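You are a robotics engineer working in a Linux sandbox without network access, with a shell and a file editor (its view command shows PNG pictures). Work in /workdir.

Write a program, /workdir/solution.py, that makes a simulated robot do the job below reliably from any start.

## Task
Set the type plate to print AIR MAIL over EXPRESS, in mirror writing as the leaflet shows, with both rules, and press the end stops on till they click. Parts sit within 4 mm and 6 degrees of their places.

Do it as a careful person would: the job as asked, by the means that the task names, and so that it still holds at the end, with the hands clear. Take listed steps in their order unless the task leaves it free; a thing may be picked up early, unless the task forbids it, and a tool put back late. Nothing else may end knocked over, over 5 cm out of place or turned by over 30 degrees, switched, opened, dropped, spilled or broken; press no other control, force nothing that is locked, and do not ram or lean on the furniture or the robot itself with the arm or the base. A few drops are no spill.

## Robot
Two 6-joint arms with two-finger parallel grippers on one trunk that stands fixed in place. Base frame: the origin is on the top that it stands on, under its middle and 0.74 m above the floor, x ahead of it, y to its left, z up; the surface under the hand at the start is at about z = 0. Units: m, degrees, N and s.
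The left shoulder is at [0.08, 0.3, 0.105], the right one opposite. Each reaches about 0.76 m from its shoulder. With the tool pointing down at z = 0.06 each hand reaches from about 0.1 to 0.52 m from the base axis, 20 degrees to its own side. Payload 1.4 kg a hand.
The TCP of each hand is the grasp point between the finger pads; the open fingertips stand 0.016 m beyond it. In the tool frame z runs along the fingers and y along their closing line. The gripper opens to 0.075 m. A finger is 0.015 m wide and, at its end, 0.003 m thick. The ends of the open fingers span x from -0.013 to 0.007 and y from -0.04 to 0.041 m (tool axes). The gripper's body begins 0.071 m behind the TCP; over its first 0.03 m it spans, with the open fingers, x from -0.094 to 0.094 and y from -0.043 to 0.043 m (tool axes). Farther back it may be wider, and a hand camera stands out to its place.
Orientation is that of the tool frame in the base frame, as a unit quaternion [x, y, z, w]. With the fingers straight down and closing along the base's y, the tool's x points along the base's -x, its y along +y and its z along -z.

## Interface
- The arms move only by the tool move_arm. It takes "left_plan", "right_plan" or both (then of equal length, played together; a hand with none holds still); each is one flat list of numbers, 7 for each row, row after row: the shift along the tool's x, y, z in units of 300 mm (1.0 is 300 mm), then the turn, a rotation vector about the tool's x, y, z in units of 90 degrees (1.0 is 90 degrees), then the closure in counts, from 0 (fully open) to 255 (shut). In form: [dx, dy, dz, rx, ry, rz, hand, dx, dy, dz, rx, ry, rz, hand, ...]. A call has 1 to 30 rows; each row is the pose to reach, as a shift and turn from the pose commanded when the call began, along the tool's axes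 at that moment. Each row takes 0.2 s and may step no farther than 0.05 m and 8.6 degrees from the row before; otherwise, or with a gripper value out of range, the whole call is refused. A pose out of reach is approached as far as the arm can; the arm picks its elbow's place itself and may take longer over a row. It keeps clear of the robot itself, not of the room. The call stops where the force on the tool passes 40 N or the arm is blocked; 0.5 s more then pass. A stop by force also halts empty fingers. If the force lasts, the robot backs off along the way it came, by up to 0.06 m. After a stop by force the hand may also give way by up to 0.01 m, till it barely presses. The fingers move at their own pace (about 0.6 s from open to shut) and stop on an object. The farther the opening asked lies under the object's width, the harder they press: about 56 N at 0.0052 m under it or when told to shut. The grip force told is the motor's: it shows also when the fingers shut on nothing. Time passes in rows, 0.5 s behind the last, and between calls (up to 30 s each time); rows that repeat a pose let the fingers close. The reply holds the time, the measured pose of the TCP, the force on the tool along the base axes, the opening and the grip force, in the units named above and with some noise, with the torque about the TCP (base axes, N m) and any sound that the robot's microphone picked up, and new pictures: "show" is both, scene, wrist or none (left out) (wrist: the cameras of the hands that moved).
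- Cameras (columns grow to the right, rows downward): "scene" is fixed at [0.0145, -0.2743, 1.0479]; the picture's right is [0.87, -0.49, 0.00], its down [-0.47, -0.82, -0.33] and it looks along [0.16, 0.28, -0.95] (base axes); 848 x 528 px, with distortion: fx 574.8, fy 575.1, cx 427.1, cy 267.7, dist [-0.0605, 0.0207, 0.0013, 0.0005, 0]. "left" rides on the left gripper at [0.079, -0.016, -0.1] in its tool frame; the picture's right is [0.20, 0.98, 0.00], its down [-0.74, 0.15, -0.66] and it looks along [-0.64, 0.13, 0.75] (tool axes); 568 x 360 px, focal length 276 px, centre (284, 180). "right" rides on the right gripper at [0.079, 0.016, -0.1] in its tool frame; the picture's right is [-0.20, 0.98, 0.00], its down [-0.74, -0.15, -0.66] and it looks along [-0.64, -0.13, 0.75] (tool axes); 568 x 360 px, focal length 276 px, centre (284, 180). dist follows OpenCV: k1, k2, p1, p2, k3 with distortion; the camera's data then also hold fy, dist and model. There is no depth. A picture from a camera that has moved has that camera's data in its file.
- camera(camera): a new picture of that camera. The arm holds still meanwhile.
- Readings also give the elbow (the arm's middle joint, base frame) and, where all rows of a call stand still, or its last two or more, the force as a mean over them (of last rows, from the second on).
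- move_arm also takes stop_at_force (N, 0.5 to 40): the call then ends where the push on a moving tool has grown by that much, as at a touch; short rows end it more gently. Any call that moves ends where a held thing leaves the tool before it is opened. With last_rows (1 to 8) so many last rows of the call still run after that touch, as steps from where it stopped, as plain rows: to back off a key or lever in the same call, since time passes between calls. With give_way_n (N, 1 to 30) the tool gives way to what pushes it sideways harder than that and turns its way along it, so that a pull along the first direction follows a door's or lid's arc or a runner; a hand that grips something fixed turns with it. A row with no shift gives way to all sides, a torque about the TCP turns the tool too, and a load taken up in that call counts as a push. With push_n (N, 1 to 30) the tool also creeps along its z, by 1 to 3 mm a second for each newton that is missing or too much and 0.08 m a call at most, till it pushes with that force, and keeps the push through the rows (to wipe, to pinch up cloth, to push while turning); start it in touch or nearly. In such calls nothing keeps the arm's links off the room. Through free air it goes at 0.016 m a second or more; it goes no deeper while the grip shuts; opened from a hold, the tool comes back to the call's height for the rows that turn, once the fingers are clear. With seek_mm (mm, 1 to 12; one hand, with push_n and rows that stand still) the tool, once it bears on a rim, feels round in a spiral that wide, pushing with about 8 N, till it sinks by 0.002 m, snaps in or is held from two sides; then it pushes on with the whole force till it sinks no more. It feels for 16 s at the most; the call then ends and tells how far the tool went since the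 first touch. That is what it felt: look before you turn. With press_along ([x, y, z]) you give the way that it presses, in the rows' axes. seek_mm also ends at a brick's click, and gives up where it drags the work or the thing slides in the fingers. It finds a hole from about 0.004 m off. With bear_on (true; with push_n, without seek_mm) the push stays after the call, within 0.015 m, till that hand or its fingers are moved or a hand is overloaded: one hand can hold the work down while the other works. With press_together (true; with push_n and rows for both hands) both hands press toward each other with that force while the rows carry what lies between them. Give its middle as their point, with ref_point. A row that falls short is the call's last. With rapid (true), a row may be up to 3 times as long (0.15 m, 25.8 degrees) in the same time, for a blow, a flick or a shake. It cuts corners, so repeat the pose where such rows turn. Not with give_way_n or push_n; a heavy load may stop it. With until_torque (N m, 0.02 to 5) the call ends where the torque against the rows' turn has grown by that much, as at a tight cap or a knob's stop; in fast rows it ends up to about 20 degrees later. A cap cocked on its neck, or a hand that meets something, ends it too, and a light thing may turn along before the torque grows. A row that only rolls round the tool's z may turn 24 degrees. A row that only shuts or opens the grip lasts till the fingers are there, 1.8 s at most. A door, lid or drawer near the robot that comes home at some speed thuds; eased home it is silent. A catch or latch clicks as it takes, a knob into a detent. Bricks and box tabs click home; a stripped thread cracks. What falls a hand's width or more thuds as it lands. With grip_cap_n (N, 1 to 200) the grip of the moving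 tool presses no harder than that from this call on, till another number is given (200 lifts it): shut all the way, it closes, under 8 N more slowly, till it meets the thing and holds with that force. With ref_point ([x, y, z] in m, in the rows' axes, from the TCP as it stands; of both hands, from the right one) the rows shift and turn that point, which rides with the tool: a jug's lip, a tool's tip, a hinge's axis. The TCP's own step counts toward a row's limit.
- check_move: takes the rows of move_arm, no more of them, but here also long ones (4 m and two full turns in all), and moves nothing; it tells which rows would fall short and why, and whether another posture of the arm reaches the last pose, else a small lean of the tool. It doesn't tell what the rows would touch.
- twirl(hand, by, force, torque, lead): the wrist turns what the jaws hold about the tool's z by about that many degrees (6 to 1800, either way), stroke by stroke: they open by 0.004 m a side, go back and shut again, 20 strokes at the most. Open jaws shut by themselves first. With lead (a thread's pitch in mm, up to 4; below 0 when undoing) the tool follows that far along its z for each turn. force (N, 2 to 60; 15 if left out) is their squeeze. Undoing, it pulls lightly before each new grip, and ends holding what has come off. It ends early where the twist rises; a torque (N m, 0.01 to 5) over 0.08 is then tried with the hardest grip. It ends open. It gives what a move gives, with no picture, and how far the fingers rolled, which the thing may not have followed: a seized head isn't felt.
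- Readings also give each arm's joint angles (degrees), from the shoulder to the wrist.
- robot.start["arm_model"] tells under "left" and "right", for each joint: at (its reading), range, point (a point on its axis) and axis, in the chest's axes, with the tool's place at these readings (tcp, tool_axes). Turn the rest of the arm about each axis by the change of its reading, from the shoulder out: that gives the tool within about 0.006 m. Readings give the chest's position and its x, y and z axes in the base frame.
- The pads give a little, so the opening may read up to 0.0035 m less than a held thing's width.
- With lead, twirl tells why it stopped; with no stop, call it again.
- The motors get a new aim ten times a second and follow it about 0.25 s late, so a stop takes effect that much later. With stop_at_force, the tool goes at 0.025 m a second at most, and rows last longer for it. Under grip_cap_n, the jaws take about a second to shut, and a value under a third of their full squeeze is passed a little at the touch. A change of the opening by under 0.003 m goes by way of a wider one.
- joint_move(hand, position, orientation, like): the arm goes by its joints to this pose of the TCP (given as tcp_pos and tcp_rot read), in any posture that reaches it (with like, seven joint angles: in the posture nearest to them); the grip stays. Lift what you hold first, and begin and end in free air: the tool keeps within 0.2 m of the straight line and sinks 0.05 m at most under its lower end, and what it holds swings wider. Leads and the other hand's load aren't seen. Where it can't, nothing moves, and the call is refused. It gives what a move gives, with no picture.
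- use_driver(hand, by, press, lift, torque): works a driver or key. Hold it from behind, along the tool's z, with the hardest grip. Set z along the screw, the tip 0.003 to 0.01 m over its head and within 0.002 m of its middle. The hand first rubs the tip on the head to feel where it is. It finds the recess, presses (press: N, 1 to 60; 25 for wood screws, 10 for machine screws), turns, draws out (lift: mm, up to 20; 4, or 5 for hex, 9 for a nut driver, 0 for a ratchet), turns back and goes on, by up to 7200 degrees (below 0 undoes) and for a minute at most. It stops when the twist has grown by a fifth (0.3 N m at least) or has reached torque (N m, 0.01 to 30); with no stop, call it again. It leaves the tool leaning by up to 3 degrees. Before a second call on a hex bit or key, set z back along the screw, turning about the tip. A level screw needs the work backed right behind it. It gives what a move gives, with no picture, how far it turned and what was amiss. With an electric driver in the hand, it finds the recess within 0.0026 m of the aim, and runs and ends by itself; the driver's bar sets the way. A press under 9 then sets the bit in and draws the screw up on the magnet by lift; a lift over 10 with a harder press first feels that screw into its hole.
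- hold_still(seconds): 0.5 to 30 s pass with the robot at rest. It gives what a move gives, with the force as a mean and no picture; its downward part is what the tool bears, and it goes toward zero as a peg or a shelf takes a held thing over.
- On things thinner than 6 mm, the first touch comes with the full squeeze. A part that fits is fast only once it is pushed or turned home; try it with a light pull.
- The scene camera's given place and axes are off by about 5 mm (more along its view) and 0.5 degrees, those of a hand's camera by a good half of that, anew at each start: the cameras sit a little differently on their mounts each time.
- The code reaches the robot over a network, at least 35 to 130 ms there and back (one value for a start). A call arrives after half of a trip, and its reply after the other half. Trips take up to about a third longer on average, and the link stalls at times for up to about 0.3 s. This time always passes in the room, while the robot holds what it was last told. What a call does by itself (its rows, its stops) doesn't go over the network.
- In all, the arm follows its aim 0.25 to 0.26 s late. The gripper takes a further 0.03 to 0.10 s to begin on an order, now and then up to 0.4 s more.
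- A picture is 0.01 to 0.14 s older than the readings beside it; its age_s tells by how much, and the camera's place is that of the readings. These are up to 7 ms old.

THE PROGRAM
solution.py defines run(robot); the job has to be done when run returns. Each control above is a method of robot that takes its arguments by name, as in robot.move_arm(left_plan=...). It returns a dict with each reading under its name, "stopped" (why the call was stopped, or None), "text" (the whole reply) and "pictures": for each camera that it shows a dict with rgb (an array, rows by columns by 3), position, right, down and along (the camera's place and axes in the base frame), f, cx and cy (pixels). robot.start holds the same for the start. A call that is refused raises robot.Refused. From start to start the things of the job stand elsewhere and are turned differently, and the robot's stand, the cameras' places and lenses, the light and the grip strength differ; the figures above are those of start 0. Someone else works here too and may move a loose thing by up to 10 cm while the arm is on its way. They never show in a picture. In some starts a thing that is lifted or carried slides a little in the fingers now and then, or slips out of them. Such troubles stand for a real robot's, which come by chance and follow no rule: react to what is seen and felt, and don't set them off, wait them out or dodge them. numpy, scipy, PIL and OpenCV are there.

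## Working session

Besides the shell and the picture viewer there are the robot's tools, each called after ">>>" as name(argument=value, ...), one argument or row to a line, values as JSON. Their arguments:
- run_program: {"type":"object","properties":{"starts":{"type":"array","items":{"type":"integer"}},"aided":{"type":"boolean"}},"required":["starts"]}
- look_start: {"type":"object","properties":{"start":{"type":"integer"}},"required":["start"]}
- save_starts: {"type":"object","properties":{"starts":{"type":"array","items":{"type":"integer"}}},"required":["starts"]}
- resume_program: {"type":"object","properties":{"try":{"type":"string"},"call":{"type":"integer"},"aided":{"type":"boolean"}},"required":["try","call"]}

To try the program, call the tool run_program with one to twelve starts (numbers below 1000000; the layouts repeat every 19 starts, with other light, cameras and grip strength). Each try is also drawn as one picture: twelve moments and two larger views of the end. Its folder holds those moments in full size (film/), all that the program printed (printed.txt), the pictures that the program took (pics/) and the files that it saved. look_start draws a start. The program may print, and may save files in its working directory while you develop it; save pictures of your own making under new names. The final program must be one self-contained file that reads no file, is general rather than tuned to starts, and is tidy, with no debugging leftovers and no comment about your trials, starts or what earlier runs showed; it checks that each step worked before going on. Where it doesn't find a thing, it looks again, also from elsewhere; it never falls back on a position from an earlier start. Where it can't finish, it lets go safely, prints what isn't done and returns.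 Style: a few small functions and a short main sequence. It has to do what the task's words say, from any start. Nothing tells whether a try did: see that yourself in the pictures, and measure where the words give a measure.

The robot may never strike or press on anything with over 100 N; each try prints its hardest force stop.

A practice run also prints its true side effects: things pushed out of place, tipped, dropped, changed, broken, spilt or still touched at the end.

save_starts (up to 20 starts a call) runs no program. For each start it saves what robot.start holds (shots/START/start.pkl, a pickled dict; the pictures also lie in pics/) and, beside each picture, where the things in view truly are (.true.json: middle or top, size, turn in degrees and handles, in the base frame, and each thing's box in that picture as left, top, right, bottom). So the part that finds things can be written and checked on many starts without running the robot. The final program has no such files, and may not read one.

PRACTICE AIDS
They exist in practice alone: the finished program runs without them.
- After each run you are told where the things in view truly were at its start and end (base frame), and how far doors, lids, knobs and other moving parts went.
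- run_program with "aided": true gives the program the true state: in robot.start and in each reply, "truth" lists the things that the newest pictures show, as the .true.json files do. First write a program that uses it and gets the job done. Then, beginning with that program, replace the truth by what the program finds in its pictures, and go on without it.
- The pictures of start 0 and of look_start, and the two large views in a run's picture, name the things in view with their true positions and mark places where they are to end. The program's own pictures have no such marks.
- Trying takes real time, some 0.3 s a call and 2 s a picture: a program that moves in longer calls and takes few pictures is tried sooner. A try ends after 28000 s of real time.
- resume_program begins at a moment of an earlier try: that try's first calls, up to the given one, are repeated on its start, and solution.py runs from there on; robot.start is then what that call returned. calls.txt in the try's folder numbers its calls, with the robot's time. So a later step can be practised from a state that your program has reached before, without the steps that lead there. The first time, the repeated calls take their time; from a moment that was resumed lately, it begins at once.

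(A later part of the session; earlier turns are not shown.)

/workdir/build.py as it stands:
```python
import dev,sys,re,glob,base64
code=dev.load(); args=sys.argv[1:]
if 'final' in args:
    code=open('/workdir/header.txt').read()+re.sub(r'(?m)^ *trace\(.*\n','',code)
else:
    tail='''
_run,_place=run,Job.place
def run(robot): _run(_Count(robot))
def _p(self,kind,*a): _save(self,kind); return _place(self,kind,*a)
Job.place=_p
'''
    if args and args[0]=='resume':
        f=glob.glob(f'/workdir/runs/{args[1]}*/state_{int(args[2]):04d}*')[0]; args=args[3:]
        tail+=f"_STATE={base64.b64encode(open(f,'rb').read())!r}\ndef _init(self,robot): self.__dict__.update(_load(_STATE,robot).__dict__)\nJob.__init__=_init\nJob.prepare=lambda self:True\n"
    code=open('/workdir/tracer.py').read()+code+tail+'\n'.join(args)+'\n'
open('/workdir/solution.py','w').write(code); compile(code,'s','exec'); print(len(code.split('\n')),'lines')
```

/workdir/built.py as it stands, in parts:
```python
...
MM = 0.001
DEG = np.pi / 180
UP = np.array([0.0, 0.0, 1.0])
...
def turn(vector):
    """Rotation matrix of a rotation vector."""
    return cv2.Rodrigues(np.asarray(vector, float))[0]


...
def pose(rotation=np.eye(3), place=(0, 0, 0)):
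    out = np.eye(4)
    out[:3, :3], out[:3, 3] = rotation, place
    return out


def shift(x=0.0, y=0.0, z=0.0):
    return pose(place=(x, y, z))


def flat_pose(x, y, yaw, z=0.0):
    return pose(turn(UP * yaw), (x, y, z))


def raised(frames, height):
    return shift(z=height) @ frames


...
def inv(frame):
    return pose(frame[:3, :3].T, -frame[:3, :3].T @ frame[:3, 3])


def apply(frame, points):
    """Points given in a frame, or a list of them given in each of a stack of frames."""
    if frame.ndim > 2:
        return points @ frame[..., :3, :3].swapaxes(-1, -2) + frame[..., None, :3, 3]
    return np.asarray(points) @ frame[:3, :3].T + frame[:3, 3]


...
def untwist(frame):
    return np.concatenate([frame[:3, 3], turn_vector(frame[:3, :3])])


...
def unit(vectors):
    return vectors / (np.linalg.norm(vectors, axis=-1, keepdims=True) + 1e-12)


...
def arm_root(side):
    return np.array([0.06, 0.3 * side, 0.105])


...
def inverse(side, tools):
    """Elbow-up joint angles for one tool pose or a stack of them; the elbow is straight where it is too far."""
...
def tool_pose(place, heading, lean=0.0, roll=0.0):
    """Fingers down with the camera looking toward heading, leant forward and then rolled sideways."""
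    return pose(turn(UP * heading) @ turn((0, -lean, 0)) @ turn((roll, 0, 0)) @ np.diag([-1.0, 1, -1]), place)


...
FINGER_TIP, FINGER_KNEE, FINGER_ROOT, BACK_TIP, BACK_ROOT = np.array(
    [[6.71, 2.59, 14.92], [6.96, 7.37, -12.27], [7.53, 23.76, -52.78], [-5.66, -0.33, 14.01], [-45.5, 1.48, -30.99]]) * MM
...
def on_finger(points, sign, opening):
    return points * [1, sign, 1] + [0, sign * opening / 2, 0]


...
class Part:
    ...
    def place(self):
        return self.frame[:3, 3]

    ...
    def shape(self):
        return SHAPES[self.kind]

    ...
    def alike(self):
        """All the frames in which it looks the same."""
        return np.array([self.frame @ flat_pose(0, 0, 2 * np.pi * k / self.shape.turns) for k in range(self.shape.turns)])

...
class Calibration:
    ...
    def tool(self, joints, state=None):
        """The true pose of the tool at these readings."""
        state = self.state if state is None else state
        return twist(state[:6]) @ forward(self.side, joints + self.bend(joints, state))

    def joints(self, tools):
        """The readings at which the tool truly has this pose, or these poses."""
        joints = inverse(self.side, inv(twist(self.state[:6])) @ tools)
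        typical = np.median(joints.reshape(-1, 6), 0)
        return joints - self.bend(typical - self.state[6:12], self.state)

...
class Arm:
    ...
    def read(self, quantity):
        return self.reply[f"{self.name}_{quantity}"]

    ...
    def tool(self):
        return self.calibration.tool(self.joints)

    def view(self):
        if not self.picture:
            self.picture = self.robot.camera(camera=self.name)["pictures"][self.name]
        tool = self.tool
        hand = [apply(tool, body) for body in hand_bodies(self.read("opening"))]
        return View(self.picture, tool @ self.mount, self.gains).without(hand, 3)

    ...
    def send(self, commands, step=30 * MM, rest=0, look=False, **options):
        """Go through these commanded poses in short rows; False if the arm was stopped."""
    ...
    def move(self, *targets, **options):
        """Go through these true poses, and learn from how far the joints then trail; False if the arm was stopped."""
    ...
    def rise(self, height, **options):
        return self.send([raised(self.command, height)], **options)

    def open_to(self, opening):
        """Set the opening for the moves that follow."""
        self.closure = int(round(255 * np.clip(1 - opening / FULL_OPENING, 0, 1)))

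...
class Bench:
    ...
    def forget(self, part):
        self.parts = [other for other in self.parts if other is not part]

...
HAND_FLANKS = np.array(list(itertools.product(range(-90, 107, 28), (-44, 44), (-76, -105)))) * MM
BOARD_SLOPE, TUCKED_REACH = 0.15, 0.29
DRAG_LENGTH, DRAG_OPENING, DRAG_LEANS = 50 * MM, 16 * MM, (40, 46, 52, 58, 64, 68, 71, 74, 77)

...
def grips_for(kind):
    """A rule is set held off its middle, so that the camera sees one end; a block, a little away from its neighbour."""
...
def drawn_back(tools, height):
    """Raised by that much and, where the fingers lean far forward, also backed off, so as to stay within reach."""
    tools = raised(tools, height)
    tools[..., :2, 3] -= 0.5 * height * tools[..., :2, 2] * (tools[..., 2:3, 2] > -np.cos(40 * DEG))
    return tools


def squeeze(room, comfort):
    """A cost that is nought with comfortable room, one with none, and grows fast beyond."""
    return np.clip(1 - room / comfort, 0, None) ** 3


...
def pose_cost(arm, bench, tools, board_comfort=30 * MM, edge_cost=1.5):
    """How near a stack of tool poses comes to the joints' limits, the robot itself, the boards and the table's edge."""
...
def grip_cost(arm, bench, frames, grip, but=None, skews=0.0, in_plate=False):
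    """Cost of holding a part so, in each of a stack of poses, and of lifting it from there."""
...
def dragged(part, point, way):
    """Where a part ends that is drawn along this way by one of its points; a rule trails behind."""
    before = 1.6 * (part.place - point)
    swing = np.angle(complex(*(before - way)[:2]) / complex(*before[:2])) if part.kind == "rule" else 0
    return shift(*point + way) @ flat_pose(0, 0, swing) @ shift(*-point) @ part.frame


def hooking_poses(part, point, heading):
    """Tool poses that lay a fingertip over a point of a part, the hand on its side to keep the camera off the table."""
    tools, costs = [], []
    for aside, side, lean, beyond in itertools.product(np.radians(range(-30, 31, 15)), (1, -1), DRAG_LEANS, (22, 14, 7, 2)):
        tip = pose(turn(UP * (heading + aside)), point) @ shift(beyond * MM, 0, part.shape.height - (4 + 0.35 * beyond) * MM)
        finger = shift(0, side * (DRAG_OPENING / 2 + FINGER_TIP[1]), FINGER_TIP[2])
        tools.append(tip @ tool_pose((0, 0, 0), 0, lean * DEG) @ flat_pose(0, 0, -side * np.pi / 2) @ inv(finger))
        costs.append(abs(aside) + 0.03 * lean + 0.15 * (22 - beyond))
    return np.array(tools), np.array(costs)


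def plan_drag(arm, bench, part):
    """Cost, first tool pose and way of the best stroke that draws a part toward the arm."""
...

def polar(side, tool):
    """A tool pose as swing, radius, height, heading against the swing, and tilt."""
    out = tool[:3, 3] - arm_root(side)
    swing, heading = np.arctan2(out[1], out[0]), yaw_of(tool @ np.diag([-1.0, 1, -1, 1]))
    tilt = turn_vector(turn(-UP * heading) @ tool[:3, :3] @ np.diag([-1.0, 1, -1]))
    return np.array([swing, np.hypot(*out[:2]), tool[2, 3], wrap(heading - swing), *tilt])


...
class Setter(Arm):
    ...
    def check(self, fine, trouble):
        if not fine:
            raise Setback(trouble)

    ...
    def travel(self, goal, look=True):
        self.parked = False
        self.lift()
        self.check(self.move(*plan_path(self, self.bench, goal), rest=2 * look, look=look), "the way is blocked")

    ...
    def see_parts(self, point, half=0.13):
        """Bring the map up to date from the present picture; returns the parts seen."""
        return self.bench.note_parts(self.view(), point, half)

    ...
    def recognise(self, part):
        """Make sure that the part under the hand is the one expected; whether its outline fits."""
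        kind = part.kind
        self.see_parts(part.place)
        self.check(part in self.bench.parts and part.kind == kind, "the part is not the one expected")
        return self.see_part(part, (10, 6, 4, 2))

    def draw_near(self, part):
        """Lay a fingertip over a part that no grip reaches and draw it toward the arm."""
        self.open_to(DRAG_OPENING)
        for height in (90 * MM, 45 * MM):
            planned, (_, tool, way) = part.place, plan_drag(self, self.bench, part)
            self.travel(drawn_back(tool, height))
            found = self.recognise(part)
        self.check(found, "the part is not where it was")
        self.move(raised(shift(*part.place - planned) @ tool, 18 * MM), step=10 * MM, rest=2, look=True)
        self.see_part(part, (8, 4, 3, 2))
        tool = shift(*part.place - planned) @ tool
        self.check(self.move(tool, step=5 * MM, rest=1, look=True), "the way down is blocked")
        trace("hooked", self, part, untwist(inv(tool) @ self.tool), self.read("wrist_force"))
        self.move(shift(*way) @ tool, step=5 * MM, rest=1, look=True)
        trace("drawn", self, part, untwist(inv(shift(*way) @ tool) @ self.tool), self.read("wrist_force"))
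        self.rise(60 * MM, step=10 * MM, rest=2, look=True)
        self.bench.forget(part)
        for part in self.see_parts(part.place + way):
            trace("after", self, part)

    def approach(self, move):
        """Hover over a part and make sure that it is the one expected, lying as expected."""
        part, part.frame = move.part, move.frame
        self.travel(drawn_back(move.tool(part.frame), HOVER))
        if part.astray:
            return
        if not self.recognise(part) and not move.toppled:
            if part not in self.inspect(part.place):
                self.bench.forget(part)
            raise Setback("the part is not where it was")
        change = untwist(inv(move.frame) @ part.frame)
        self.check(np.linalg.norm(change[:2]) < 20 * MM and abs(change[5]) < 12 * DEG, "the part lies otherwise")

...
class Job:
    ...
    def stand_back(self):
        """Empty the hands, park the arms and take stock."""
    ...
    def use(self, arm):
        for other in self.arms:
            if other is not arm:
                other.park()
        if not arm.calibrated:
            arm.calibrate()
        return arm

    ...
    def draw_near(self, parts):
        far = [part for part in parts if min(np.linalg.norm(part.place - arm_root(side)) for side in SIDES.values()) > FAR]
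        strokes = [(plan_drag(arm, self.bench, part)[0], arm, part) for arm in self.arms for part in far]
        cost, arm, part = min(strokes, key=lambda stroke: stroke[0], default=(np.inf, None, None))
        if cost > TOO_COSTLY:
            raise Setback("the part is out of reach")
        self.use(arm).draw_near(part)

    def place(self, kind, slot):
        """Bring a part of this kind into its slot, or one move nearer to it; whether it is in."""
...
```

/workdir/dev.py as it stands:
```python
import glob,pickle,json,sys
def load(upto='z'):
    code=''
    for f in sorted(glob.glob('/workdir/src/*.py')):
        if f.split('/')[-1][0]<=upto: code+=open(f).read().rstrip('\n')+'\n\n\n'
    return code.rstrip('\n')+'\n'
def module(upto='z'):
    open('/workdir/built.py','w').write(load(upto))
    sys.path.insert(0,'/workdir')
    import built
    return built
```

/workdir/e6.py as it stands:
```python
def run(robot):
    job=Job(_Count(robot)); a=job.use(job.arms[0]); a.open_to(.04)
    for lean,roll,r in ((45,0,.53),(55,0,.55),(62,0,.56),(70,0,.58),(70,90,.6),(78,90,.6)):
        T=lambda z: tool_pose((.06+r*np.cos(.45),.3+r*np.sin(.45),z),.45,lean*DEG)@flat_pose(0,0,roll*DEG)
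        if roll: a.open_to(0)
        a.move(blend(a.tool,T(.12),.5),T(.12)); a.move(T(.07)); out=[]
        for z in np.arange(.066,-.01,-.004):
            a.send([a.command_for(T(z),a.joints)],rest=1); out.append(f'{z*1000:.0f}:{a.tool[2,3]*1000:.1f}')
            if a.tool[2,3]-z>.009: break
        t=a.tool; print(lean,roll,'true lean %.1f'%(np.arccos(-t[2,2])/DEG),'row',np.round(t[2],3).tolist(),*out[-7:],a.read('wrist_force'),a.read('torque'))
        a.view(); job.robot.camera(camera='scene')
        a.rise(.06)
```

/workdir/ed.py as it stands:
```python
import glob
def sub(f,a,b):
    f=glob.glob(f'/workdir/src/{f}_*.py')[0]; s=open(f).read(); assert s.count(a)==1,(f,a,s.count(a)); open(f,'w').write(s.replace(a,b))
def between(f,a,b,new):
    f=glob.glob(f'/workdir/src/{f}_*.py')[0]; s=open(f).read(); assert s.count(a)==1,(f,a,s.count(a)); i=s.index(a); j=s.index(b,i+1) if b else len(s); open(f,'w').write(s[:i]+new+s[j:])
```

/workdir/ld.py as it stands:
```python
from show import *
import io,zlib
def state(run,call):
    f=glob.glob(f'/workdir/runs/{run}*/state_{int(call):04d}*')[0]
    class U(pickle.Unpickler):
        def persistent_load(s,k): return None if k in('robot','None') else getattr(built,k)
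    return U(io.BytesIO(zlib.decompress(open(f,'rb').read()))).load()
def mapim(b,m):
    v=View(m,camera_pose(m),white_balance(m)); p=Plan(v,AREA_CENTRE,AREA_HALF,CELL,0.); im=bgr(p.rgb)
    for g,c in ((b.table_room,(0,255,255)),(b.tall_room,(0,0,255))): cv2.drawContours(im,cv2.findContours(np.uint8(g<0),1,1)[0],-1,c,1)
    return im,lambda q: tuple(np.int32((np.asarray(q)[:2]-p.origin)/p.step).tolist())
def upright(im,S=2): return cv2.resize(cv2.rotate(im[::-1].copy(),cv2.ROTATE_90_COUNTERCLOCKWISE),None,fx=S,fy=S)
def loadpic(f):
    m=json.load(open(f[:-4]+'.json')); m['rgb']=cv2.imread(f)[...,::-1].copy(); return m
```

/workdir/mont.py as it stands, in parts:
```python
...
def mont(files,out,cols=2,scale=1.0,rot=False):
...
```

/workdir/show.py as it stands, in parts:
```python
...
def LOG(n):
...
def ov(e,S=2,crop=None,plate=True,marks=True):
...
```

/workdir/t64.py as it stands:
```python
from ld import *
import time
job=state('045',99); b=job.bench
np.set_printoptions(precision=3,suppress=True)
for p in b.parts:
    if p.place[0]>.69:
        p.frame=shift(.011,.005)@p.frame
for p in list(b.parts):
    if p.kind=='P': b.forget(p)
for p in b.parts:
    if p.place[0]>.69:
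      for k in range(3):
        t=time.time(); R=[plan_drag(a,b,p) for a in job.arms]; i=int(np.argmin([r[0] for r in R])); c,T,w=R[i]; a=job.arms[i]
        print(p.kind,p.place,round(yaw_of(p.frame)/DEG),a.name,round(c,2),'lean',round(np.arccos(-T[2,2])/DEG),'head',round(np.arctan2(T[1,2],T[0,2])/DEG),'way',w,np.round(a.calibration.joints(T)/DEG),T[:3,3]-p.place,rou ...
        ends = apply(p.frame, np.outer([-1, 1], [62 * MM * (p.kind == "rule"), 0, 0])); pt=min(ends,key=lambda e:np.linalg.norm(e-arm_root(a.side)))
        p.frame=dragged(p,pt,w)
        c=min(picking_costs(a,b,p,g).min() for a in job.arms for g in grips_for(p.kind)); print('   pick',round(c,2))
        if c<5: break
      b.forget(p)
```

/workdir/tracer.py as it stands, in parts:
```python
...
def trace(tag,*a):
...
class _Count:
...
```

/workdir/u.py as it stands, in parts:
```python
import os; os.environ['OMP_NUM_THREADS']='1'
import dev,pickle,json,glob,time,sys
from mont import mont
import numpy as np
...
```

>>> resume_program(
  try="runs/045_start16",
  call=99,
)

```text
start 16: the program ran to its end; ended at 207 s after 24 calls; force stops 0; side effects: none; picture: runs/047_start16/film.png
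truly, at the start (base frame, m): type plate middle [0.49, 0.032, 0.011], turned 91.0 degrees; letter a type block middle [0.206, 0.236, 0.012], turned -17.0 degrees; letter i type block middle [0.455, 0.239, 0.012], turned 77.0 degrees; letter r type block middle [0.153, 0.02, 0.012], turned 70.0 degrees; blank type block middle [0.811, -0.113, 0.01], turned 24.0 degrees; letter m type block middle [0.31, -0.005, 0.012], turned 78.0 degrees; letter a type block middle [0.078, 0.15, 0.012], turned 82.0 degrees; letter i type block middle [0.255, -0.174, 0.012], turned 149.0 degrees; letter l type block middle [0.201, 0.09, 0.012], turned 147.0 degrees; letter e type block middle [0.368, 0.077, 0.012], turned 161.0 degrees; letter x type block middle [0.476, 0.184, 0.012], turned -173.0 degrees; letter p type block middle [0.655, 0.223, 0.012], turned -165.0 degrees; letter r type block middle [0.132, 0.172, 0.012], turned -152.0 degrees; letter e type block middle [0.269, 0.043, 0.012], turned 105.0 degrees; letter s type block middle [0.705, 0.012, 0.012], turned -3.0 degrees; letter s type block middle [0.592, -0.215, 0.012], turned -141.0 degrees
truly, at the end (base frame, m): type plate middle [0.49, 0.032, 0.011], turned 91.0 degrees; letter a type block middle [0.462, 0.114, 0.021], turned 91.0 degrees; letter i type block middle [0.455, 0.239, 0.012], turned 77.0 degrees; letter r type block middle [0.463, 0.074, 0.021], turned 91.0 degrees; blank type block middle [0.815, -0.111, 0.01], turned 24.0 degrees; letter m type block middle [0.31, -0.005, 0.012], turned 78.0 degrees; letter a type block middle [0.078, 0.15, 0.012], turned 82.0 degrees; letter i type block middle [0.463, 0.094, 0.021], turned 91.0 degrees; letter l type block middle [0.201, 0.09,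 0.012], turned 147.0 degrees; letter e type block middle [0.368, 0.077, 0.012], turned 161.0 degrees; letter x type block middle [0.476, 0.184, 0.012], turned -173.0 degrees; letter p type block middle [0.655, 0.223, 0.012], turned -165.0 degrees; letter r type block middle [0.132, 0.172, 0.012], turned -152.0 degrees; letter e type block middle [0.269, 0.043, 0.012], turned 105.0 degrees; letter s type block middle [0.705, 0.012, 0.012], turned -3.0 degrees; letter s type block middle [0.592, -0.215, 0.012], turned -141.0 degrees
 [ 13.8  84.6 -68.   -2.4  15.4 -89.8] [-4.7, -0.9, 1.0] None
   rest 193.1 [0.8113, -0.1149, 0.0734] [13.7, 82.7, 0.0, 23.7, -3.8, 74.7, -89.9] cmd [ 0.8103 -0.1135  0.0569] [ 13.8  84.6 -68.   -2.4  15.4 -89.8] [-4.8, -0.8, 1.2] None
   rest 194.0 [0.8114, -0.1149, 0.0737] [13.7, 82.7, 0.0, 23.6, -3.8, 74.7, -89.9] cmd [ 0.8103 -0.1135  0.0569] [ 13.8  84.6 -68.   -2.4  15.4 -89.8] [-4.7, -1.5, 0.5] None
h25 d8 195.8 [0.8096, -0.1137, 0.042] [13.8, 85.2, 0.0, 23.9, -4.4, 74.7, -90.8] cmd [ 0.8041 -0.1132  0.0095] [ 14.   89.3 -72.    2.5  15.3 -89.7] [-21.8, -5.9, 7.7] None
   rest 196.7 [0.8096, -0.1137, 0.042] [13.8, 85.2, 0.0, 23.9, -4.4, 74.7, -90.8] cmd [ 0.8041 -0.1132  0.0095] [ 14.   89.3 -72.    2.5  15.3 -89.7] [-21.6, -5.3, 6.7] None
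   rest 197.6 [0.8096, -0.1137, 0.0419] [13.8, 85.2, 0.0, 23.9, -4.5, 74.7, -90.8] cmd [ 0.8041 -0.1132  0.0095] [ 14.   89.3 -72.    2.5  15.3 -89.7] [-21.2, -4.4, 7.6] None
h25 d12 198.7 [0.8097, -0.1134, 0.0411] [13.9, 84.9, 0.0, 25.4, -6.3, 74.8, -90.9] cmd [ 0.8031 -0.1125  0.0054] [ 14.1  89.5 -72.    2.7  15.1 -89.4] [-30.2, -7.6, 9.3] None
   rest 199.5 [0.8097, -0.1134, 0.0412] [13.9, 84.8, 0.0, 25.5, -6.3, 74.8, -90.9] cmd [ 0.8031 -0.1125  0.0054] [ 14.1  89.5 -72.    2.7  15.1 -89.4] [-24.8, -6.4, 7.6] None
   rest 200.6 [0.8093, -0.1131, 0.0349] [13.9, 85.7, 0.0, 24.6, -5.8, 74.9, -90.9] cmd [ 0.8031 -0.1125  0.0054] [ 14.1  89.5 -72.    2.7  15.1 -89.4] [-31.7, -8.4, 9.7] None
h25 d16 201.6 [0.8101, -0.1127, 0.0418] [14.0, 85.1, 0.0, 25.2, -6.8, 75.0, -90.4] cmd [ 0.802  -0.111   0.0017] [ 14.2  89.7 -72.    2.8  15.1 -89.2] [-14.8, -5.4, 4.9] None
   rest 202.5 [0.81, -0.1127, 0.0417] [14.0, 85.1, 0.0, 25.1, -6.8, 75.0, -90.4] cmd [ 0.802  -0.111   0.0017] [ 14.2  89.7 -72.    2.8  15.1 -89.2] [-15.3, -4.3, 6.5] None
   rest 203.3 [0.81, -0.1126, 0.0416] [14.0, 85.1, 0.0, 25.1, -6.8, 75.0, -90.4] cmd [ 0.802  -0.111   0.0017] [ 14.2  89.7 -72.    2.8  15.1 -89.2] [-14.6, -5.1, 5.7] None
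h25 d-40 205.6 [0.7737, -0.1336, 0.0461] [12.7, 66.9, 0.0, 59.3, -20.5, 73.6, -89.7] cmd [ 0.7724 -0.1344  0.0546] [ 12.7  65.6 -29.4 -21.5  16.6 -89.4] [4.7, 1.9, -1.2] None
   rest 206.5 [0.7735, -0.1338, 0.0455] [12.7, 66.9, 0.0, 59.4, -20.5, 73.6, -89.7] cmd [ 0.7724 -0.1344  0.0546] [ 12.7  65.6 -29.4 -21.5  16.6 -89.4] [4.9, 0.6, 0.1] None
   rest 207.3 [0.7722, -0.1342, 0.0415] [12.7, 66.9, 0.0, 59.9, -20.5, 73.5, -89.7] cmd [ 0.7724 -0.1344  0.0546] [ 12.7  65.6 -29.4 -21.5  16.6 -89.4] [3.9, 0.7, -1.1] None
```

```bash
cd /workdir && head -8 runs/047*/printed.txt; cut -c1-250 runs/047*/texts.txt | tail -19 | head -8;  python3 - <<'E'
from show import *
L=LOG('047'); es=[e for e in L if e['tag'] in('x',)]
mont([ov(e,1.0,plate=False,crop=(150,40,500,260)) for e in es[:9]+es[-3:]],'v/m.png',3)
E
```

```text
h25 d0 189.3 [0.8073, -0.1179, 0.0617] [13.6, 79.7, 0.0, 31.7, -8.0, 74.6, -89.8] cmd [ 0.8069 -0.1149  0.0574] [ 13.8  80.7 -60.1  -6.5  15.4 -89.7] [-6.6, -1.0, 0.6] None
   rest 190.3 [0.8069, -0.1161, 0.0634] [13.7, 79.7, 0.0, 31.3, -7.8, 74.7, -89.8] cmd [ 0.8069 -0.1149  0.0574] [ 13.8  80.7 -60.1  -6.5  15.4 -89.7] [-4.7, -0.7, 0.7] None
   rest 191.2 [0.8069, -0.1161, 0.0635] [13.7, 79.7, 0.0, 31.3, -7.8, 74.7, -89.8] cmd [ 0.8069 -0.1149  0.0574] [ 13.8  80.7 -60.1  -6.5  15.4 -89.7] [-4.7, -0.7, -0.1] None
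h25 d4 192.2 [0.8119, -0.1149, 0.0792] [13.7, 82.1, 0.0, 24.2, -4.5, 74.6, -89.9] cmd [ 0.8103 -0.1135  0.0569] [ 13.8  84.6 -68.   -2.4  15.4 -89.8] [-4.7, -0.9, 1.0] None
   rest 193.1 [0.8113, -0.1149, 0.0734] [13.7, 82.7, 0.0, 23.7, -3.8, 74.7, -89.9] cmd [ 0.8103 -0.1135  0.0569] [ 13.8  84.6 -68.   -2.4  15.4 -89.8] [-4.8, -0.8, 1.2] None
   rest 194.0 [0.8114, -0.1149, 0.0737] [13.7, 82.7, 0.0, 23.6, -3.8, 74.7, -89.9] cmd [ 0.8103 -0.1135  0.0569] [ 13.8  84.6 -68.   -2.4  15.4 -89.8] [-4.7, -1.5, 0.5] None
h25 d8 195.8 [0.8096, -0.1137, 0.042] [13.8, 85.2, 0.0, 23.9, -4.4, 74.7, -90.8] cmd [ 0.8041 -0.1132  0.0095] [ 14.   89.3 -72.    2.5  15.3 -89.7] [-21.8, -5.9, 7.7] None
   rest 196.7 [0.8096, -0.1137, 0.042] [13.8, 85.2, 0.0, 23.9, -4.4, 74.7, -90.8] cmd [ 0.8041 -0.1132  0.0095] [ 14.   89.3 -72.    2.5  15.3 -89.7] [-21.6, -5.3, 6.7] None
6 #1 move_arm time_s: 187.6 | right joints allow a turn about the tool's z of: [80.0, -20.0]
7 #2 move_arm time_s: 189.3 | right joints allow a turn about the tool's z of: [20.0, -20.0]
8 #3 move_arm time_s: 190.3 | right joints allow a turn about the tool's z of: [20.0, -20.0]
9 #4 move_arm time_s: 191.2 | right joints allow a turn about the tool's z of: [20.0, -20.0]
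10 #5 move_arm time_s: 192.2 | right joints allow a turn about the tool's z of: [10.0, -20.0]
11 #6 move_arm time_s: 193.1 | right joints allow a turn about the tool's z of: [10.0, -20.0]
12 #7 move_arm time_s: 194.0 | right joints allow a turn about the tool's z of: [10.0, -20.0]
13 #8 move_arm time_s: 195.8 | right joints allow a turn about the tool's z of: [0.0, -20.0]
```

View /workdir/v/m.png

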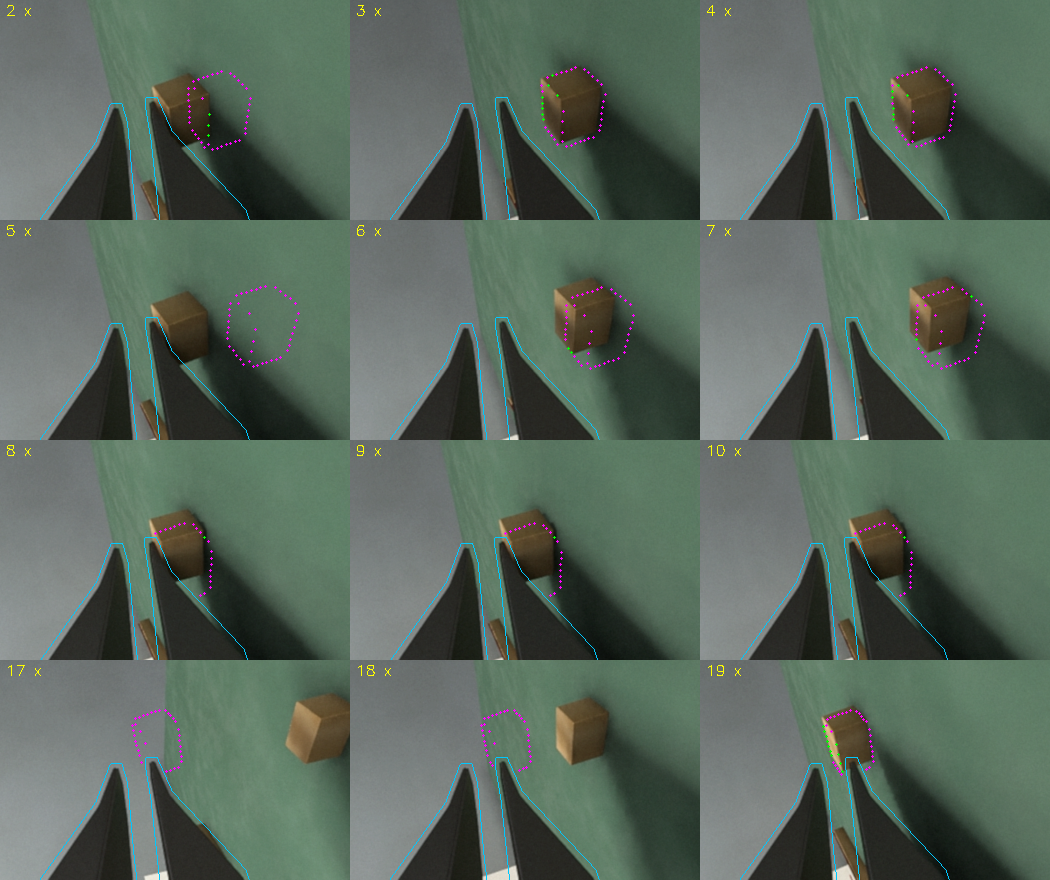

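```bash
cd /workdir && cat > e10.py <<'E'
def run(robot):
    job=Job(_Count(robot)); a=job.use(job.arms[1]); b=job.bench; part=[p for p in b.parts if p.kind=='blank'][0]
    np.set_printoptions(precision=4,suppress=True)
    a.open_to(DRAG_OPENING)
    for height in (90 * MM, 45 * MM):
        planned, (_, tool, way) = part.place, plan_drag(a, b, part)
        a.travel(drawn_back(tool, height)); a.recognise(part)
    def rep(tag):
        a.picture=None; a.view()
        tip=apply(a.tool,[0,-side*-(.0106),.015])
        print(tag,a.reply['time_s'],'tip',np.round((tip-part.place)*1000,1),np.round(a.joints/DEG,1)[1:4],'cmd',np.round(inverse(a.side,a.command)/DEG,1)[1:4],a.read('wrist_force'),a.reply['stopped']); trace('x',a,part)
    side=np.sign(-tool[2,1]); head=np.arctan2(tool[1,2],tool[0,2])
    T=pose(turn(UP*head),part.place)@shift(.006,0,.02)@tool_pose((0,0,0),0,72*DEG)@flat_pose(0,0,-side*np.pi/2)@shift(0,-side*.0106,-.015)
    print(part.place,np.round(a.calibration.joints(T)/DEG))
    a.move(raised(T,.03),step=8*MM,rest=3); rep('30')
    a.move(raised(T,.015),step=4*MM,rest=3); rep('15')
    for k in range(5):
        a.rise(-.005,step=3*MM,rest=2); rep('down')
    for k in range(8):
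        a.send([shift(*unit(way)*(3 if k<4 else 8)*MM)@a.command],step=2*MM,rest=2); rep('back')
E
python3 build.py resume 045 99 "$(cat e10.py)"
```

```text
2002 lines
```

>>> resume_program(
  try="runs/045_start16",
  call=99,
)

```text
start 16: the program ran to its end; ended at 215 s after 36 calls; force stops 0; side effects: none; picture: runs/048_start16/film.png
truly, at the start (base frame, m): type plate middle [0.49, 0.032, 0.011], turned 91.0 degrees; letter a type block middle [0.206, 0.236, 0.012], turned -17.0 degrees; letter i type block middle [0.455, 0.239, 0.012], turned 77.0 degrees; letter r type block middle [0.153, 0.02, 0.012], turned 70.0 degrees; blank type block middle [0.811, -0.113, 0.01], turned 24.0 degrees; letter m type block middle [0.31, -0.005, 0.012], turned 78.0 degrees; letter a type block middle [0.078, 0.15, 0.012], turned 82.0 degrees; letter i type block middle [0.255, -0.174, 0.012], turned 149.0 degrees; letter l type block middle [0.201, 0.09, 0.012], turned 147.0 degrees; letter e type block middle [0.368, 0.077, 0.012], turned 161.0 degrees; letter x type block middle [0.476, 0.184, 0.012], turned -173.0 degrees; letter p type block middle [0.655, 0.223, 0.012], turned -165.0 degrees; letter r type block middle [0.132, 0.172, 0.012], turned -152.0 degrees; letter e type block middle [0.269, 0.043, 0.012], turned 105.0 degrees; letter s type block middle [0.705, 0.012, 0.012], turned -3.0 degrees; letter s type block middle [0.592, -0.215, 0.012], turned -141.0 degrees
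truly, at the end (base frame, m): type plate middle [0.49, 0.032, 0.011], turned 91.0 degrees; letter a type block middle [0.462, 0.114, 0.021], turned 91.0 degrees; letter i type block middle [0.455, 0.239, 0.012], turned 77.0 degrees; letter r type block middle [0.463, 0.074, 0.021], turned 91.0 degrees; blank type block middle [0.811, -0.113, 0.01], turned 24.0 degrees; letter m type block middle [0.31, -0.005, 0.012], turned 78.0 degrees; letter a type block middle [0.078, 0.15, 0.012], turned 82.0 degrees; letter i type block middle [0.463, 0.094, 0.021], turned 91.0 degrees; letter l type block middle [0.201, 0.09, 0.012], turned 147.0 degrees; letter e type block middle [0.368, 0.077, 0.012], turned 161.0 degrees; letter x type block middle [0.476, 0.184, 0.012], turned -173.0 degrees; letter p type block middle [0.655, 0.223, 0.012], turned -165.0 degrees; letter r type block middle [0.132, 0.172, 0.012], turned -152.0 degrees; letter e type block middle [0.269, 0.043, 0.012], turned 105.0 degrees; letter s type block middle [0.705, 0.012, 0.012], turned -3.0 degrees; letter s type block middle [0.592, -0.215, 0.012], turned -141.0 degrees
[ 0.8126 -0.1182  0.    ] [ 14.  78. -53.  -9.  15. -90.]
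30 189.2 tip [ 4.5  2.4 49.6] [ 74.5 -53.5  -5. ] cmd [ 75.5 -54.7  -4.6] [-5.7, -1.6, -0.7] None
15 191.8 tip [ 5.4  1.8 32.7] [ 76.5 -53.9  -6.5] cmd [ 76.9 -53.4  -7.2] [-2.4, -0.7, 1.0] None
down 193.5 tip [ 5.4  1.2 27.3] [ 77.  -53.5  -7.3] cmd [ 77.4 -53.2  -7.8] [0.8, -0.1, 0.7] None
down 195.1 tip [ 5.4  1.3 21.2] [ 77.6 -53.5  -7.9] cmd [ 77.9 -53.1  -8.4] [-2.1, -0.8, 0.3] None
down 196.6 tip [ 6.3  1.8 19.2] [ 78.3 -53.9  -8.5] cmd [ 78.4 -53.1  -9. ] [-1.7, 0.2, 0.1] None
down 198.3 tip [ 6.9  2.4 18.8] [ 78.5 -53.9  -9.3] cmd [ 79.  -53.1  -9.6] [-1.4, -1.0, 0.9] None
down 199.9 tip [ 8.8  2.5 19. ] [ 79.2 -54.3 -10.6] cmd [ 79.6 -53.1 -10.1] [1.1, 0.3, 1.0] None
back 201.5 tip [ 7.   1.4 18.6] [ 78.  -51.3 -13. ] cmd [ 78.1 -50.1 -11.7] [3.8, 0.8, 0.6] None
back 203.2 tip [ 4.3 -0.3 18.4] [ 76.7 -48.3 -14.5] cmd [ 76.8 -47.4 -13.1] [3.1, 0.3, 0.6] None
back 204.8 tip [ 1.9 -1.1 18.1] [ 75.6 -46.  -15.8] cmd [ 75.6 -44.9 -14.3] [-0.5, 0.7, 1.1] None
back 206.4 tip [-0.3 -2.  18.5] [ 74.6 -44.1 -16.7] cmd [ 74.5 -42.6 -15.5] [2.7, 0.3, 0.7] None
back 208.4 tip [-7.1 -5.3 19.4] [ 71.9 -38.4 -20. ] cmd [ 71.8 -37.2 -18.3] [2.8, -0.1, 1.0] None
back 210.3 tip [-18.8 -10.7   1.7] [ 70.  -32.9 -20.9] cmd [ 69.5 -32.3 -20.8] [1.1, 0.4, -0.9] None
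back 212.4 tip [-26.  -14.2   1.1] [ 67.8 -28.6 -22.7] cmd [ 67.4 -28.  -23. ] [1.4, 0.3, 0.6] None
back 214.3 tip [-33.  -17.9   0.7] [ 66.  -24.6 -24.8] cmd [ 65.5 -24.  -25.1] [1.8, 1.2, 0.3] None
```

```bash
cd /workdir && cat runs/048*/printed.txt | head -3;  python3 - <<'E'
from show import *
L=LOG('048'); es=[e for e in L if e['tag'] in('x',)]
mont([ov(e,1.0,plate=False,crop=(170,60,470,240)) for e in es],'v/m.png',5)
E
```

```text
[ 0.8126 -0.1182  0.    ] [ 14.  78. -53.  -9.  15. -90.]
30 189.2 tip [ 4.5  2.4 49.6] [ 74.5 -53.5  -5. ] cmd [ 75.5 -54.7  -4.6] [-5.7, -1.6, -0.7] None
15 191.8 tip [ 5.4  1.8 32.7] [ 76.5 -53.9  -6.5] cmd [ 76.9 -53.4  -7.2] [-2.4, -0.7, 1.0] None
```

View /workdir/v/m.png

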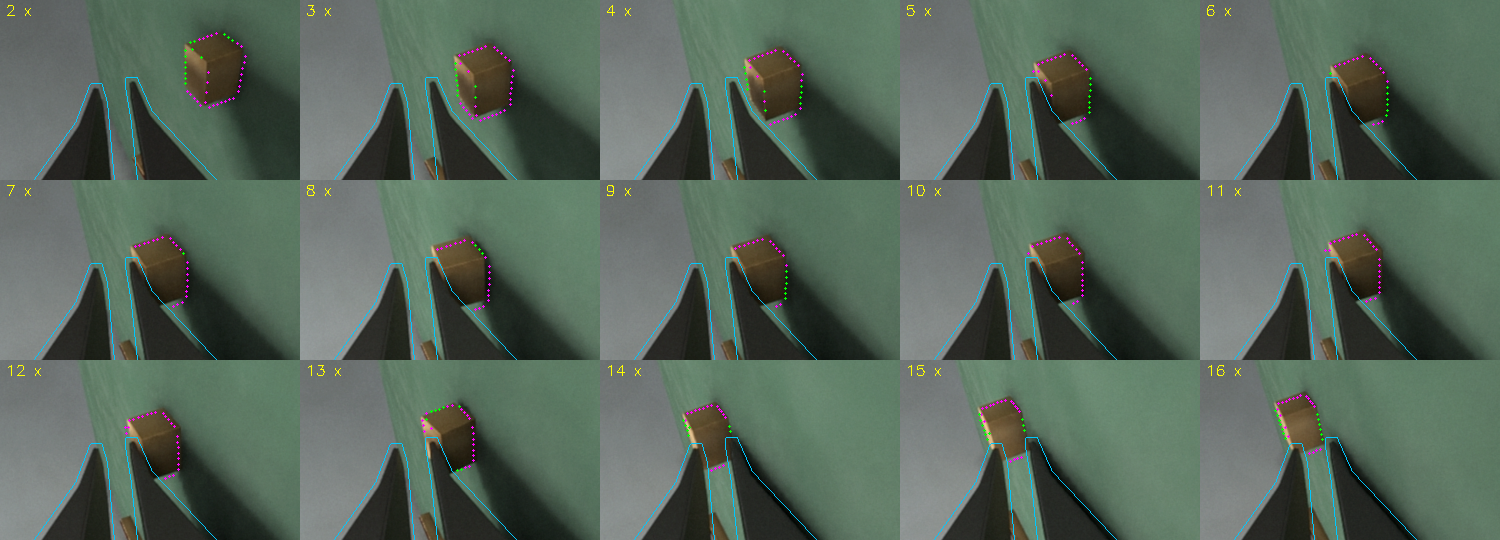

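```bash
cd /workdir && python3 - <<'E'
s=open('e10.py').read()
s=s.replace("shift(.006,0,.02)","shift(.0165,0,.02)").replace("-side*.0106","-side*.0026").replace("-side*-(.0106)","side*.0026").replace("a.open_to(DRAG_OPENING)","a.open_to(0)")
s=s.replace("a.move(raised(T,.03),step=8*MM,rest=3); rep('30')","a.move(raised(T@shift(z=-.005),.03),step=4*MM,rest=3); rep('30')").replace("step=4*MM,rest=3); rep('15')","step=2*MM,rest=3); rep('15')")
s=s.replace("(3 if k<4 else 8)","(2 if k<4 else 7)").replace("step=2*MM,rest=2); rep('back')","step=1*MM,rest=2); rep('back')")
open('e10.py','w').write(s)
E
python3 build.py resume 045 99 "$(cat e10.py)"
```

```text
2002 lines
```

>>> resume_program(
  try="runs/045_start16",
  call=99,
)

```text
start 16: the program ran to its end; ended at 219 s after 36 calls; force stops 0; side effects: ty is still touched; picture: runs/049_start16/film.png
truly, at the start (base frame, m): type plate middle [0.49, 0.032, 0.011], turned 91.0 degrees; letter a type block middle [0.206, 0.236, 0.012], turned -17.0 degrees; letter i type block middle [0.455, 0.239, 0.012], turned 77.0 degrees; letter r type block middle [0.153, 0.02, 0.012], turned 70.0 degrees; blank type block middle [0.811, -0.113, 0.01], turned 24.0 degrees; letter m type block middle [0.31, -0.005, 0.012], turned 78.0 degrees; letter a type block middle [0.078, 0.15, 0.012], turned 82.0 degrees; letter i type block middle [0.255, -0.174, 0.012], turned 149.0 degrees; letter l type block middle [0.201, 0.09, 0.012], turned 147.0 degrees; letter e type block middle [0.368, 0.077, 0.012], turned 161.0 degrees; letter x type block middle [0.476, 0.184, 0.012], turned -173.0 degrees; letter p type block middle [0.655, 0.223, 0.012], turned -165.0 degrees; letter r type block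 middle [0.132, 0.172, 0.012], turned -152.0 degrees; letter e type block middle [0.269, 0.043, 0.012], turned 105.0 degrees; letter s type block middle [0.705, 0.012, 0.012], turned -3.0 degrees; letter s type block middle [0.592, -0.215, 0.012], turned -141.0 degrees
truly, at the end (base frame, m): type plate middle [0.49, 0.032, 0.011], turned 91.0 degrees; letter a type block middle [0.462, 0.114, 0.021], turned 91.0 degrees; letter i type block middle [0.455, 0.239, 0.012], turned 77.0 degrees; letter r type block middle [0.463, 0.074, 0.021], turned 91.0 degrees; blank type block middle [0.806, -0.115, 0.012], turned 24.0 degrees; letter m type block middle [0.31, -0.005, 0.012], turned 78.0 degrees; letter a type block middle [0.078, 0.15, 0.012], turned 82.0 degrees; letter i type block middle [0.463, 0.094, 0.021], turned 91.0 degrees; letter l type block middle [0.201, 0.09, 0.012], turned 147.0 degrees; letter e type block middle [0.368, 0.077, 0.012], turned 161.0 degrees; letter x type block middle [0.476, 0.184, 0.012], turned -173.0 degrees; letter p type block middle [0.655, 0.223, 0.012], turned -165.0 degrees; letter r type block middle [0.132, 0.172, 0.012], turned -152.0 degrees; letter e type block middle [0.269, 0.043, 0.012], turned 105.0 degrees; letter s type block middle [0.705, 0.012, 0.012], turned -3.0 degrees; letter s type block middle [0.592, -0.215, 0.012], turned -141.0 degrees
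[ 0.8125 -0.1182  0.    ] [ 14.  84. -64.  -4.  15. -90.]
30 190.1 tip [10.3  4.6 48.6] [ 77.6 -58.   -3.4] cmd [ 77.8 -58.1  -3.5] [-4.6, -1.0, 0.0] None
15 193.4 tip [15.2  6.8 37.7] [ 82.6 -65.1  -1.8] cmd [ 82.8 -64.6  -2.2] [-4.0, -0.7, 0.6] None
down 195.0 tip [14.   6.4 23.1] [ 83.5 -64.5  -2.6] cmd [ 83.3 -64.4  -2.9] [2.3, 0.2, 0.1] None
down 196.6 tip [14.6  6.2 23.1] [ 83.7 -64.5  -3. ] cmd [ 83.7 -64.3  -3.5] [4.5, 0.9, -1.5] None
down 198.3 tip [14.8  7.1 21.5] [ 84.1 -64.7  -3.5] cmd [ 84.3 -64.2  -4.1] [-1.8, -0.6, 0.9] None
down 199.9 tip [16.   7.7 17.9] [ 85.2 -65.3  -4.9] cmd [ 84.9 -64.3  -4.6] [4.1, 0.4, 0.4] None
down 201.5 tip [15.8  7.8 17.5] [ 85.  -64.8  -5.3] cmd [ 85.5 -64.5  -5.1] [-2.8, -0.7, 0.3] None
back 203.2 tip [15.3  7.3 18.2] [ 83.8 -61.6  -8. ] cmd [ 83.8 -60.9  -6.9] [4.1, 0.1, 0.7] None
back 204.8 tip [13.3  6.4 17.6] [ 82.3 -58.8  -9. ] cmd [ 82.3 -57.9  -8.4] [3.6, 0.3, 0.5] None
back 206.4 tip [12.   5.6 17.8] [ 81.3 -56.5 -10.5] cmd [ 81.1 -55.4  -9.7] [2.1, 0.9, -0.1] None
back 208.0 tip [10.5  4.5 17.7] [ 80.2 -54.1 -11.9] cmd [ 80.  -53.2 -10.9] [2.0, 0.4, 0.0] None
back 210.6 tip [ 4.4  2.1 18. ] [ 77.  -47.6 -15.2] cmd [ 76.8 -46.6 -14.2] [2.2, -0.2, -0.2] None
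back 213.1 tip [-2.7 -0.3 18.1] [ 74.  -41.5 -18.3] cmd [ 74.2 -41.2 -17. ] [1.8, 0.6, -0.1] None
back 215.8 tip [-7.8 -3.4 18.2] [ 72.1 -37.5 -20.5] cmd [ 72.  -36.5 -19.4] [1.1, 0.4, 0.3] None
back 218.3 tip [-14.2  -5.8  18.4] [ 70.  -33.2 -22.6] cmd [ 69.9 -32.3 -21.5] [1.0, 0.6, 1.2] None
```

```bash
cd /workdir && python3 - <<'E'
from show import *
L=LOG('049'); es=[e for e in L if e['tag'] in('x',)]
mont([ov(e,1.0,plate=False,crop=(170,60,470,240)) for e in es],'v/m.png',5)
E
```

```text
(no output)
```

View /workdir/v/m.png

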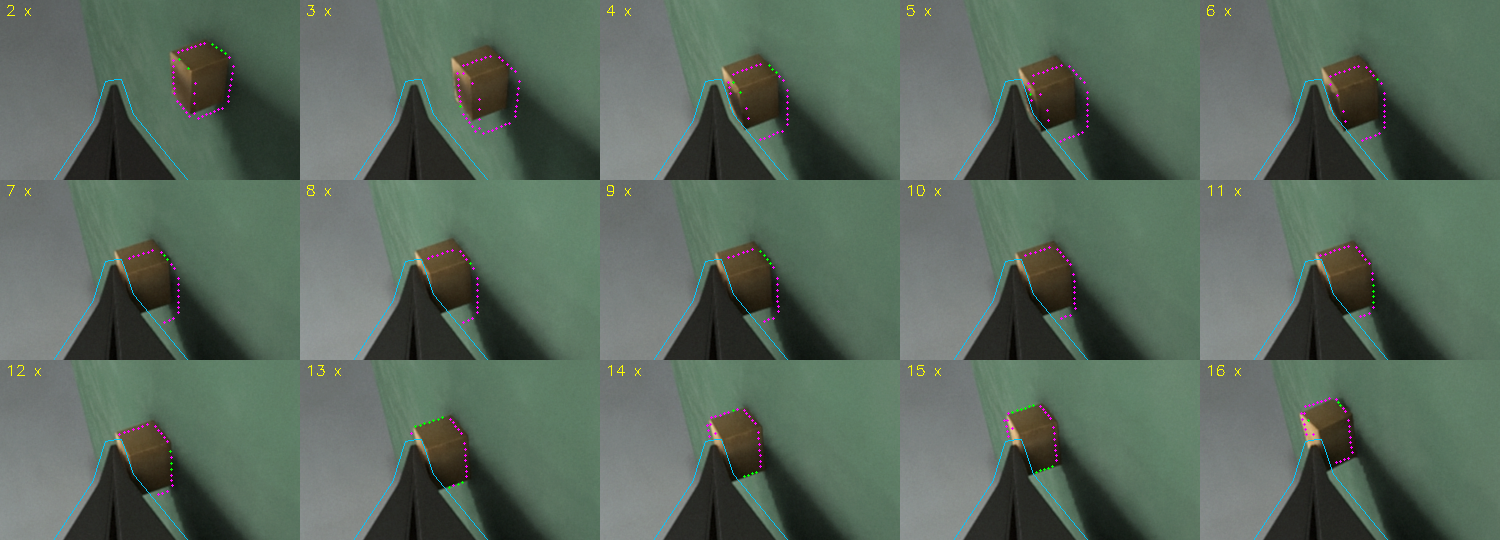

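```bash
cd /workdir && python3 - <<'E'
from ed import *
between('i',"def hooking_poses(","def polar(side, tool):",'''def hook_line(hold, side):
    """Tip and direction, in the tool frame, of the underside of a held rule or else of the finger on this side."""
    if hold is None:
        root, tip = on_finger(np.array([FINGER_KNEE, FINGER_TIP]) * [0, 1, 1], side, DRAG_OPENING)
    else:
        ends = apply(hold, np.array([[-80, 0, 10], [80, 0, 10]]) * MM) + [0, side * 5 * MM, 0]
        root, tip = sorted(ends, key=np.linalg.norm)
    return tip, unit(tip - root)


def hooking_poses(point, heading, hold):
    """Tool poses that lay the hook aslant over a point, with the hand on its side to keep the camera off the table."""
    tools, costs = [], []
    for side, lean in itertools.product((1, -1), np.radians(range(36, 70, 4))):
        tip, along = hook_line(hold, side)
        tool = tool_pose((0, 0, 0), 0, lean) @ flat_pose(0, 0, -side * np.pi / 2) @ shift(*-tip)
        x, y, z = tool[:3, :3] @ along
        for aside, beyond in itertools.product(np.radians([-20, 0, 20]), (36, 28, 20)):
            tools.append(flat_pose(*point[:2], heading + aside) @ flat_pose(beyond * MM, 0, -np.arctan2(y, x), 7 * MM) @ tool)
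            costs.append(2 * abs(aside) + 0.1 * (36 - beyond) + 6 * squeeze(np.arcsin(-z) - 18 * DEG, 14 * DEG))
    return np.array(tools), np.array(costs)


def plan_drag(arm, bench, part, hold=None):
    """Cost, first tool pose and way of the best stroke that draws a part toward the arm."""
    ends = apply(part.frame, np.outer([-1, 1], [62 * MM * (part.kind == "rule"), 0, 0]))
    point = min(ends, key=lambda end: np.linalg.norm(end - arm_root(arm.side)))
    strokes = []
    for veer in np.radians(range(-45, 46, 15)):
        heading = polar(arm.side, shift(*point))[0] + veer
        ways = np.outer([0, 0.5, 1], turn(UP * heading) @ [-DRAG_LENGTH, 0, 0])
        tools, costs = hooking_poses(point, heading, hold)
        stroke = np.array([shift(*way) @ tools for way in ways])
        costs += pose_cost(arm, bench, stroke).max(0)
        costs += 3 * squeeze(bench.room(apply(stroke, HAND_FLANKS), part).min((0, -1)) - 10 * MM, 15 * MM)
        frames = np.array([dragged(part, point, way) for way in ways[1:]])
        room = bench.room(apply(frames, part.shape.outline), part).min()
        picking = min(grip_cost(arm, bench, frames[-1] @ inv(part.frame) @ part.alike(), grip, part).min()
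                      for grip in grips_for(part.kind))
        cost = costs.min() + abs(veer) + 3 * squeeze(room - 5 * MM, 30 * MM) + 0.3 * min(picking, 10)
        cost += 3 * (part.kind == "rule") * abs(unit(ways[-1]) @ part.frame[:3, 0])
        strokes.append((cost, tools[costs.argmin()], ways[-1]))
    return min(strokes, key=lambda stroke: stroke[0])


''')
sub('i',"DRAG_LENGTH, DRAG_OPENING, DRAG_LEANS = 50 * MM, 16 * MM, (40, 46, 52, 58, 64, 68, 71, 74, 77)","DRAG_LENGTH, DRAG_OPENING = 60 * MM, 20 * MM")
between('j',"    def draw_near(self, part):","    def approach(self, move):",'''    def draw_near(self, part):
        """Lay a finger, or the held rule, over a part that no grip reaches and draw it toward the arm."""
        if not self.held:
            self.open_to(DRAG_OPENING)
        for height in (90 * MM, 45 * MM):
            planned, (_, tool, way) = part.place, plan_drag(self, self.bench, part, self.held and self.hold)
            self.travel(drawn_back(tool, height))
            found = self.recognise(part)
        self.check(found, "the part is not where it was")
        tool = shift(*part.place - planned) @ tool
        self.check(self.move(raised(tool, 25 * MM), tool, step=5 * MM, rest=2, look=True), "the way down is blocked")
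        trace("hooked", self, part, untwist(inv(tool) @ self.tool), self.read("wrist_force"))
        self.move(shift(*way) @ tool, step=3 * MM, rest=2, look=True)
        trace("drawn", self, part, untwist(inv(shift(*way) @ tool) @ self.tool), self.read("wrist_force"))
        self.rise(70 * MM, step=10 * MM, rest=3, look=True)
        self.bench.forget(part)
        for part in self.see_parts(part.place + way):
            trace("after", self, part)

''')
E
sed -i "s/R=\[plan_drag(a,b,p) for a in job.arms\]/R=[plan_drag(a,b,p,inv(shift(-.068)@pad_pose(50*DEG)) if p.kind=='blank' else None) for a in job.arms]/" t64.py; python3 t64.py
cat > e10.py <<'E'
def run(robot):
    job=Job(_Count(robot)); b=job.bench
    for kind in ('S','stop','rule'):
        part=max([p for p in b.parts if p.kind==kind],key=lambda p:p.place[0])
        try: job.draw_near([part])
        except Setback as s: print(kind,s)
        job.stand_back()
E
python3 build.py resume 045 99 "$(cat e10.py)"
```

```text
rule [0.797 0.205 0.   ] 42 left 5.14 lean 52 head 9 way [-0.059  0.012  0.   ] [ -10.   76.  -63.   27.   13. -106.] [-0.022 -0.038  0.026] 1.8
   pick 1.92
blank [ 0.811 -0.113  0.   ] 20 right 2.1 lean 52 head 26 way [-0.06   0.001  0.   ] [ 11.  61. -49.  24.  13.  86.] [-0.093  0.022  0.09 ] 1.3
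   pick 3.37
S [0.706 0.011 0.   ] 175 left 5.13 lean 52 head -14 way [-0.06  -0.006  0.   ] [-21.  73. -58.  22.   4. -99.] [ 0.016 -0.004  0.026] 1.3
   pick 1.15
stop [0.711 0.109 0.   ] 0 left 0.4 lean 48 head -31 way [-0.051  0.031  0.   ] [-17.  71. -57.  28. -12.  95.] [ 0.028 -0.017  0.026] 0.8
   pick 0.36
2000 lines
```

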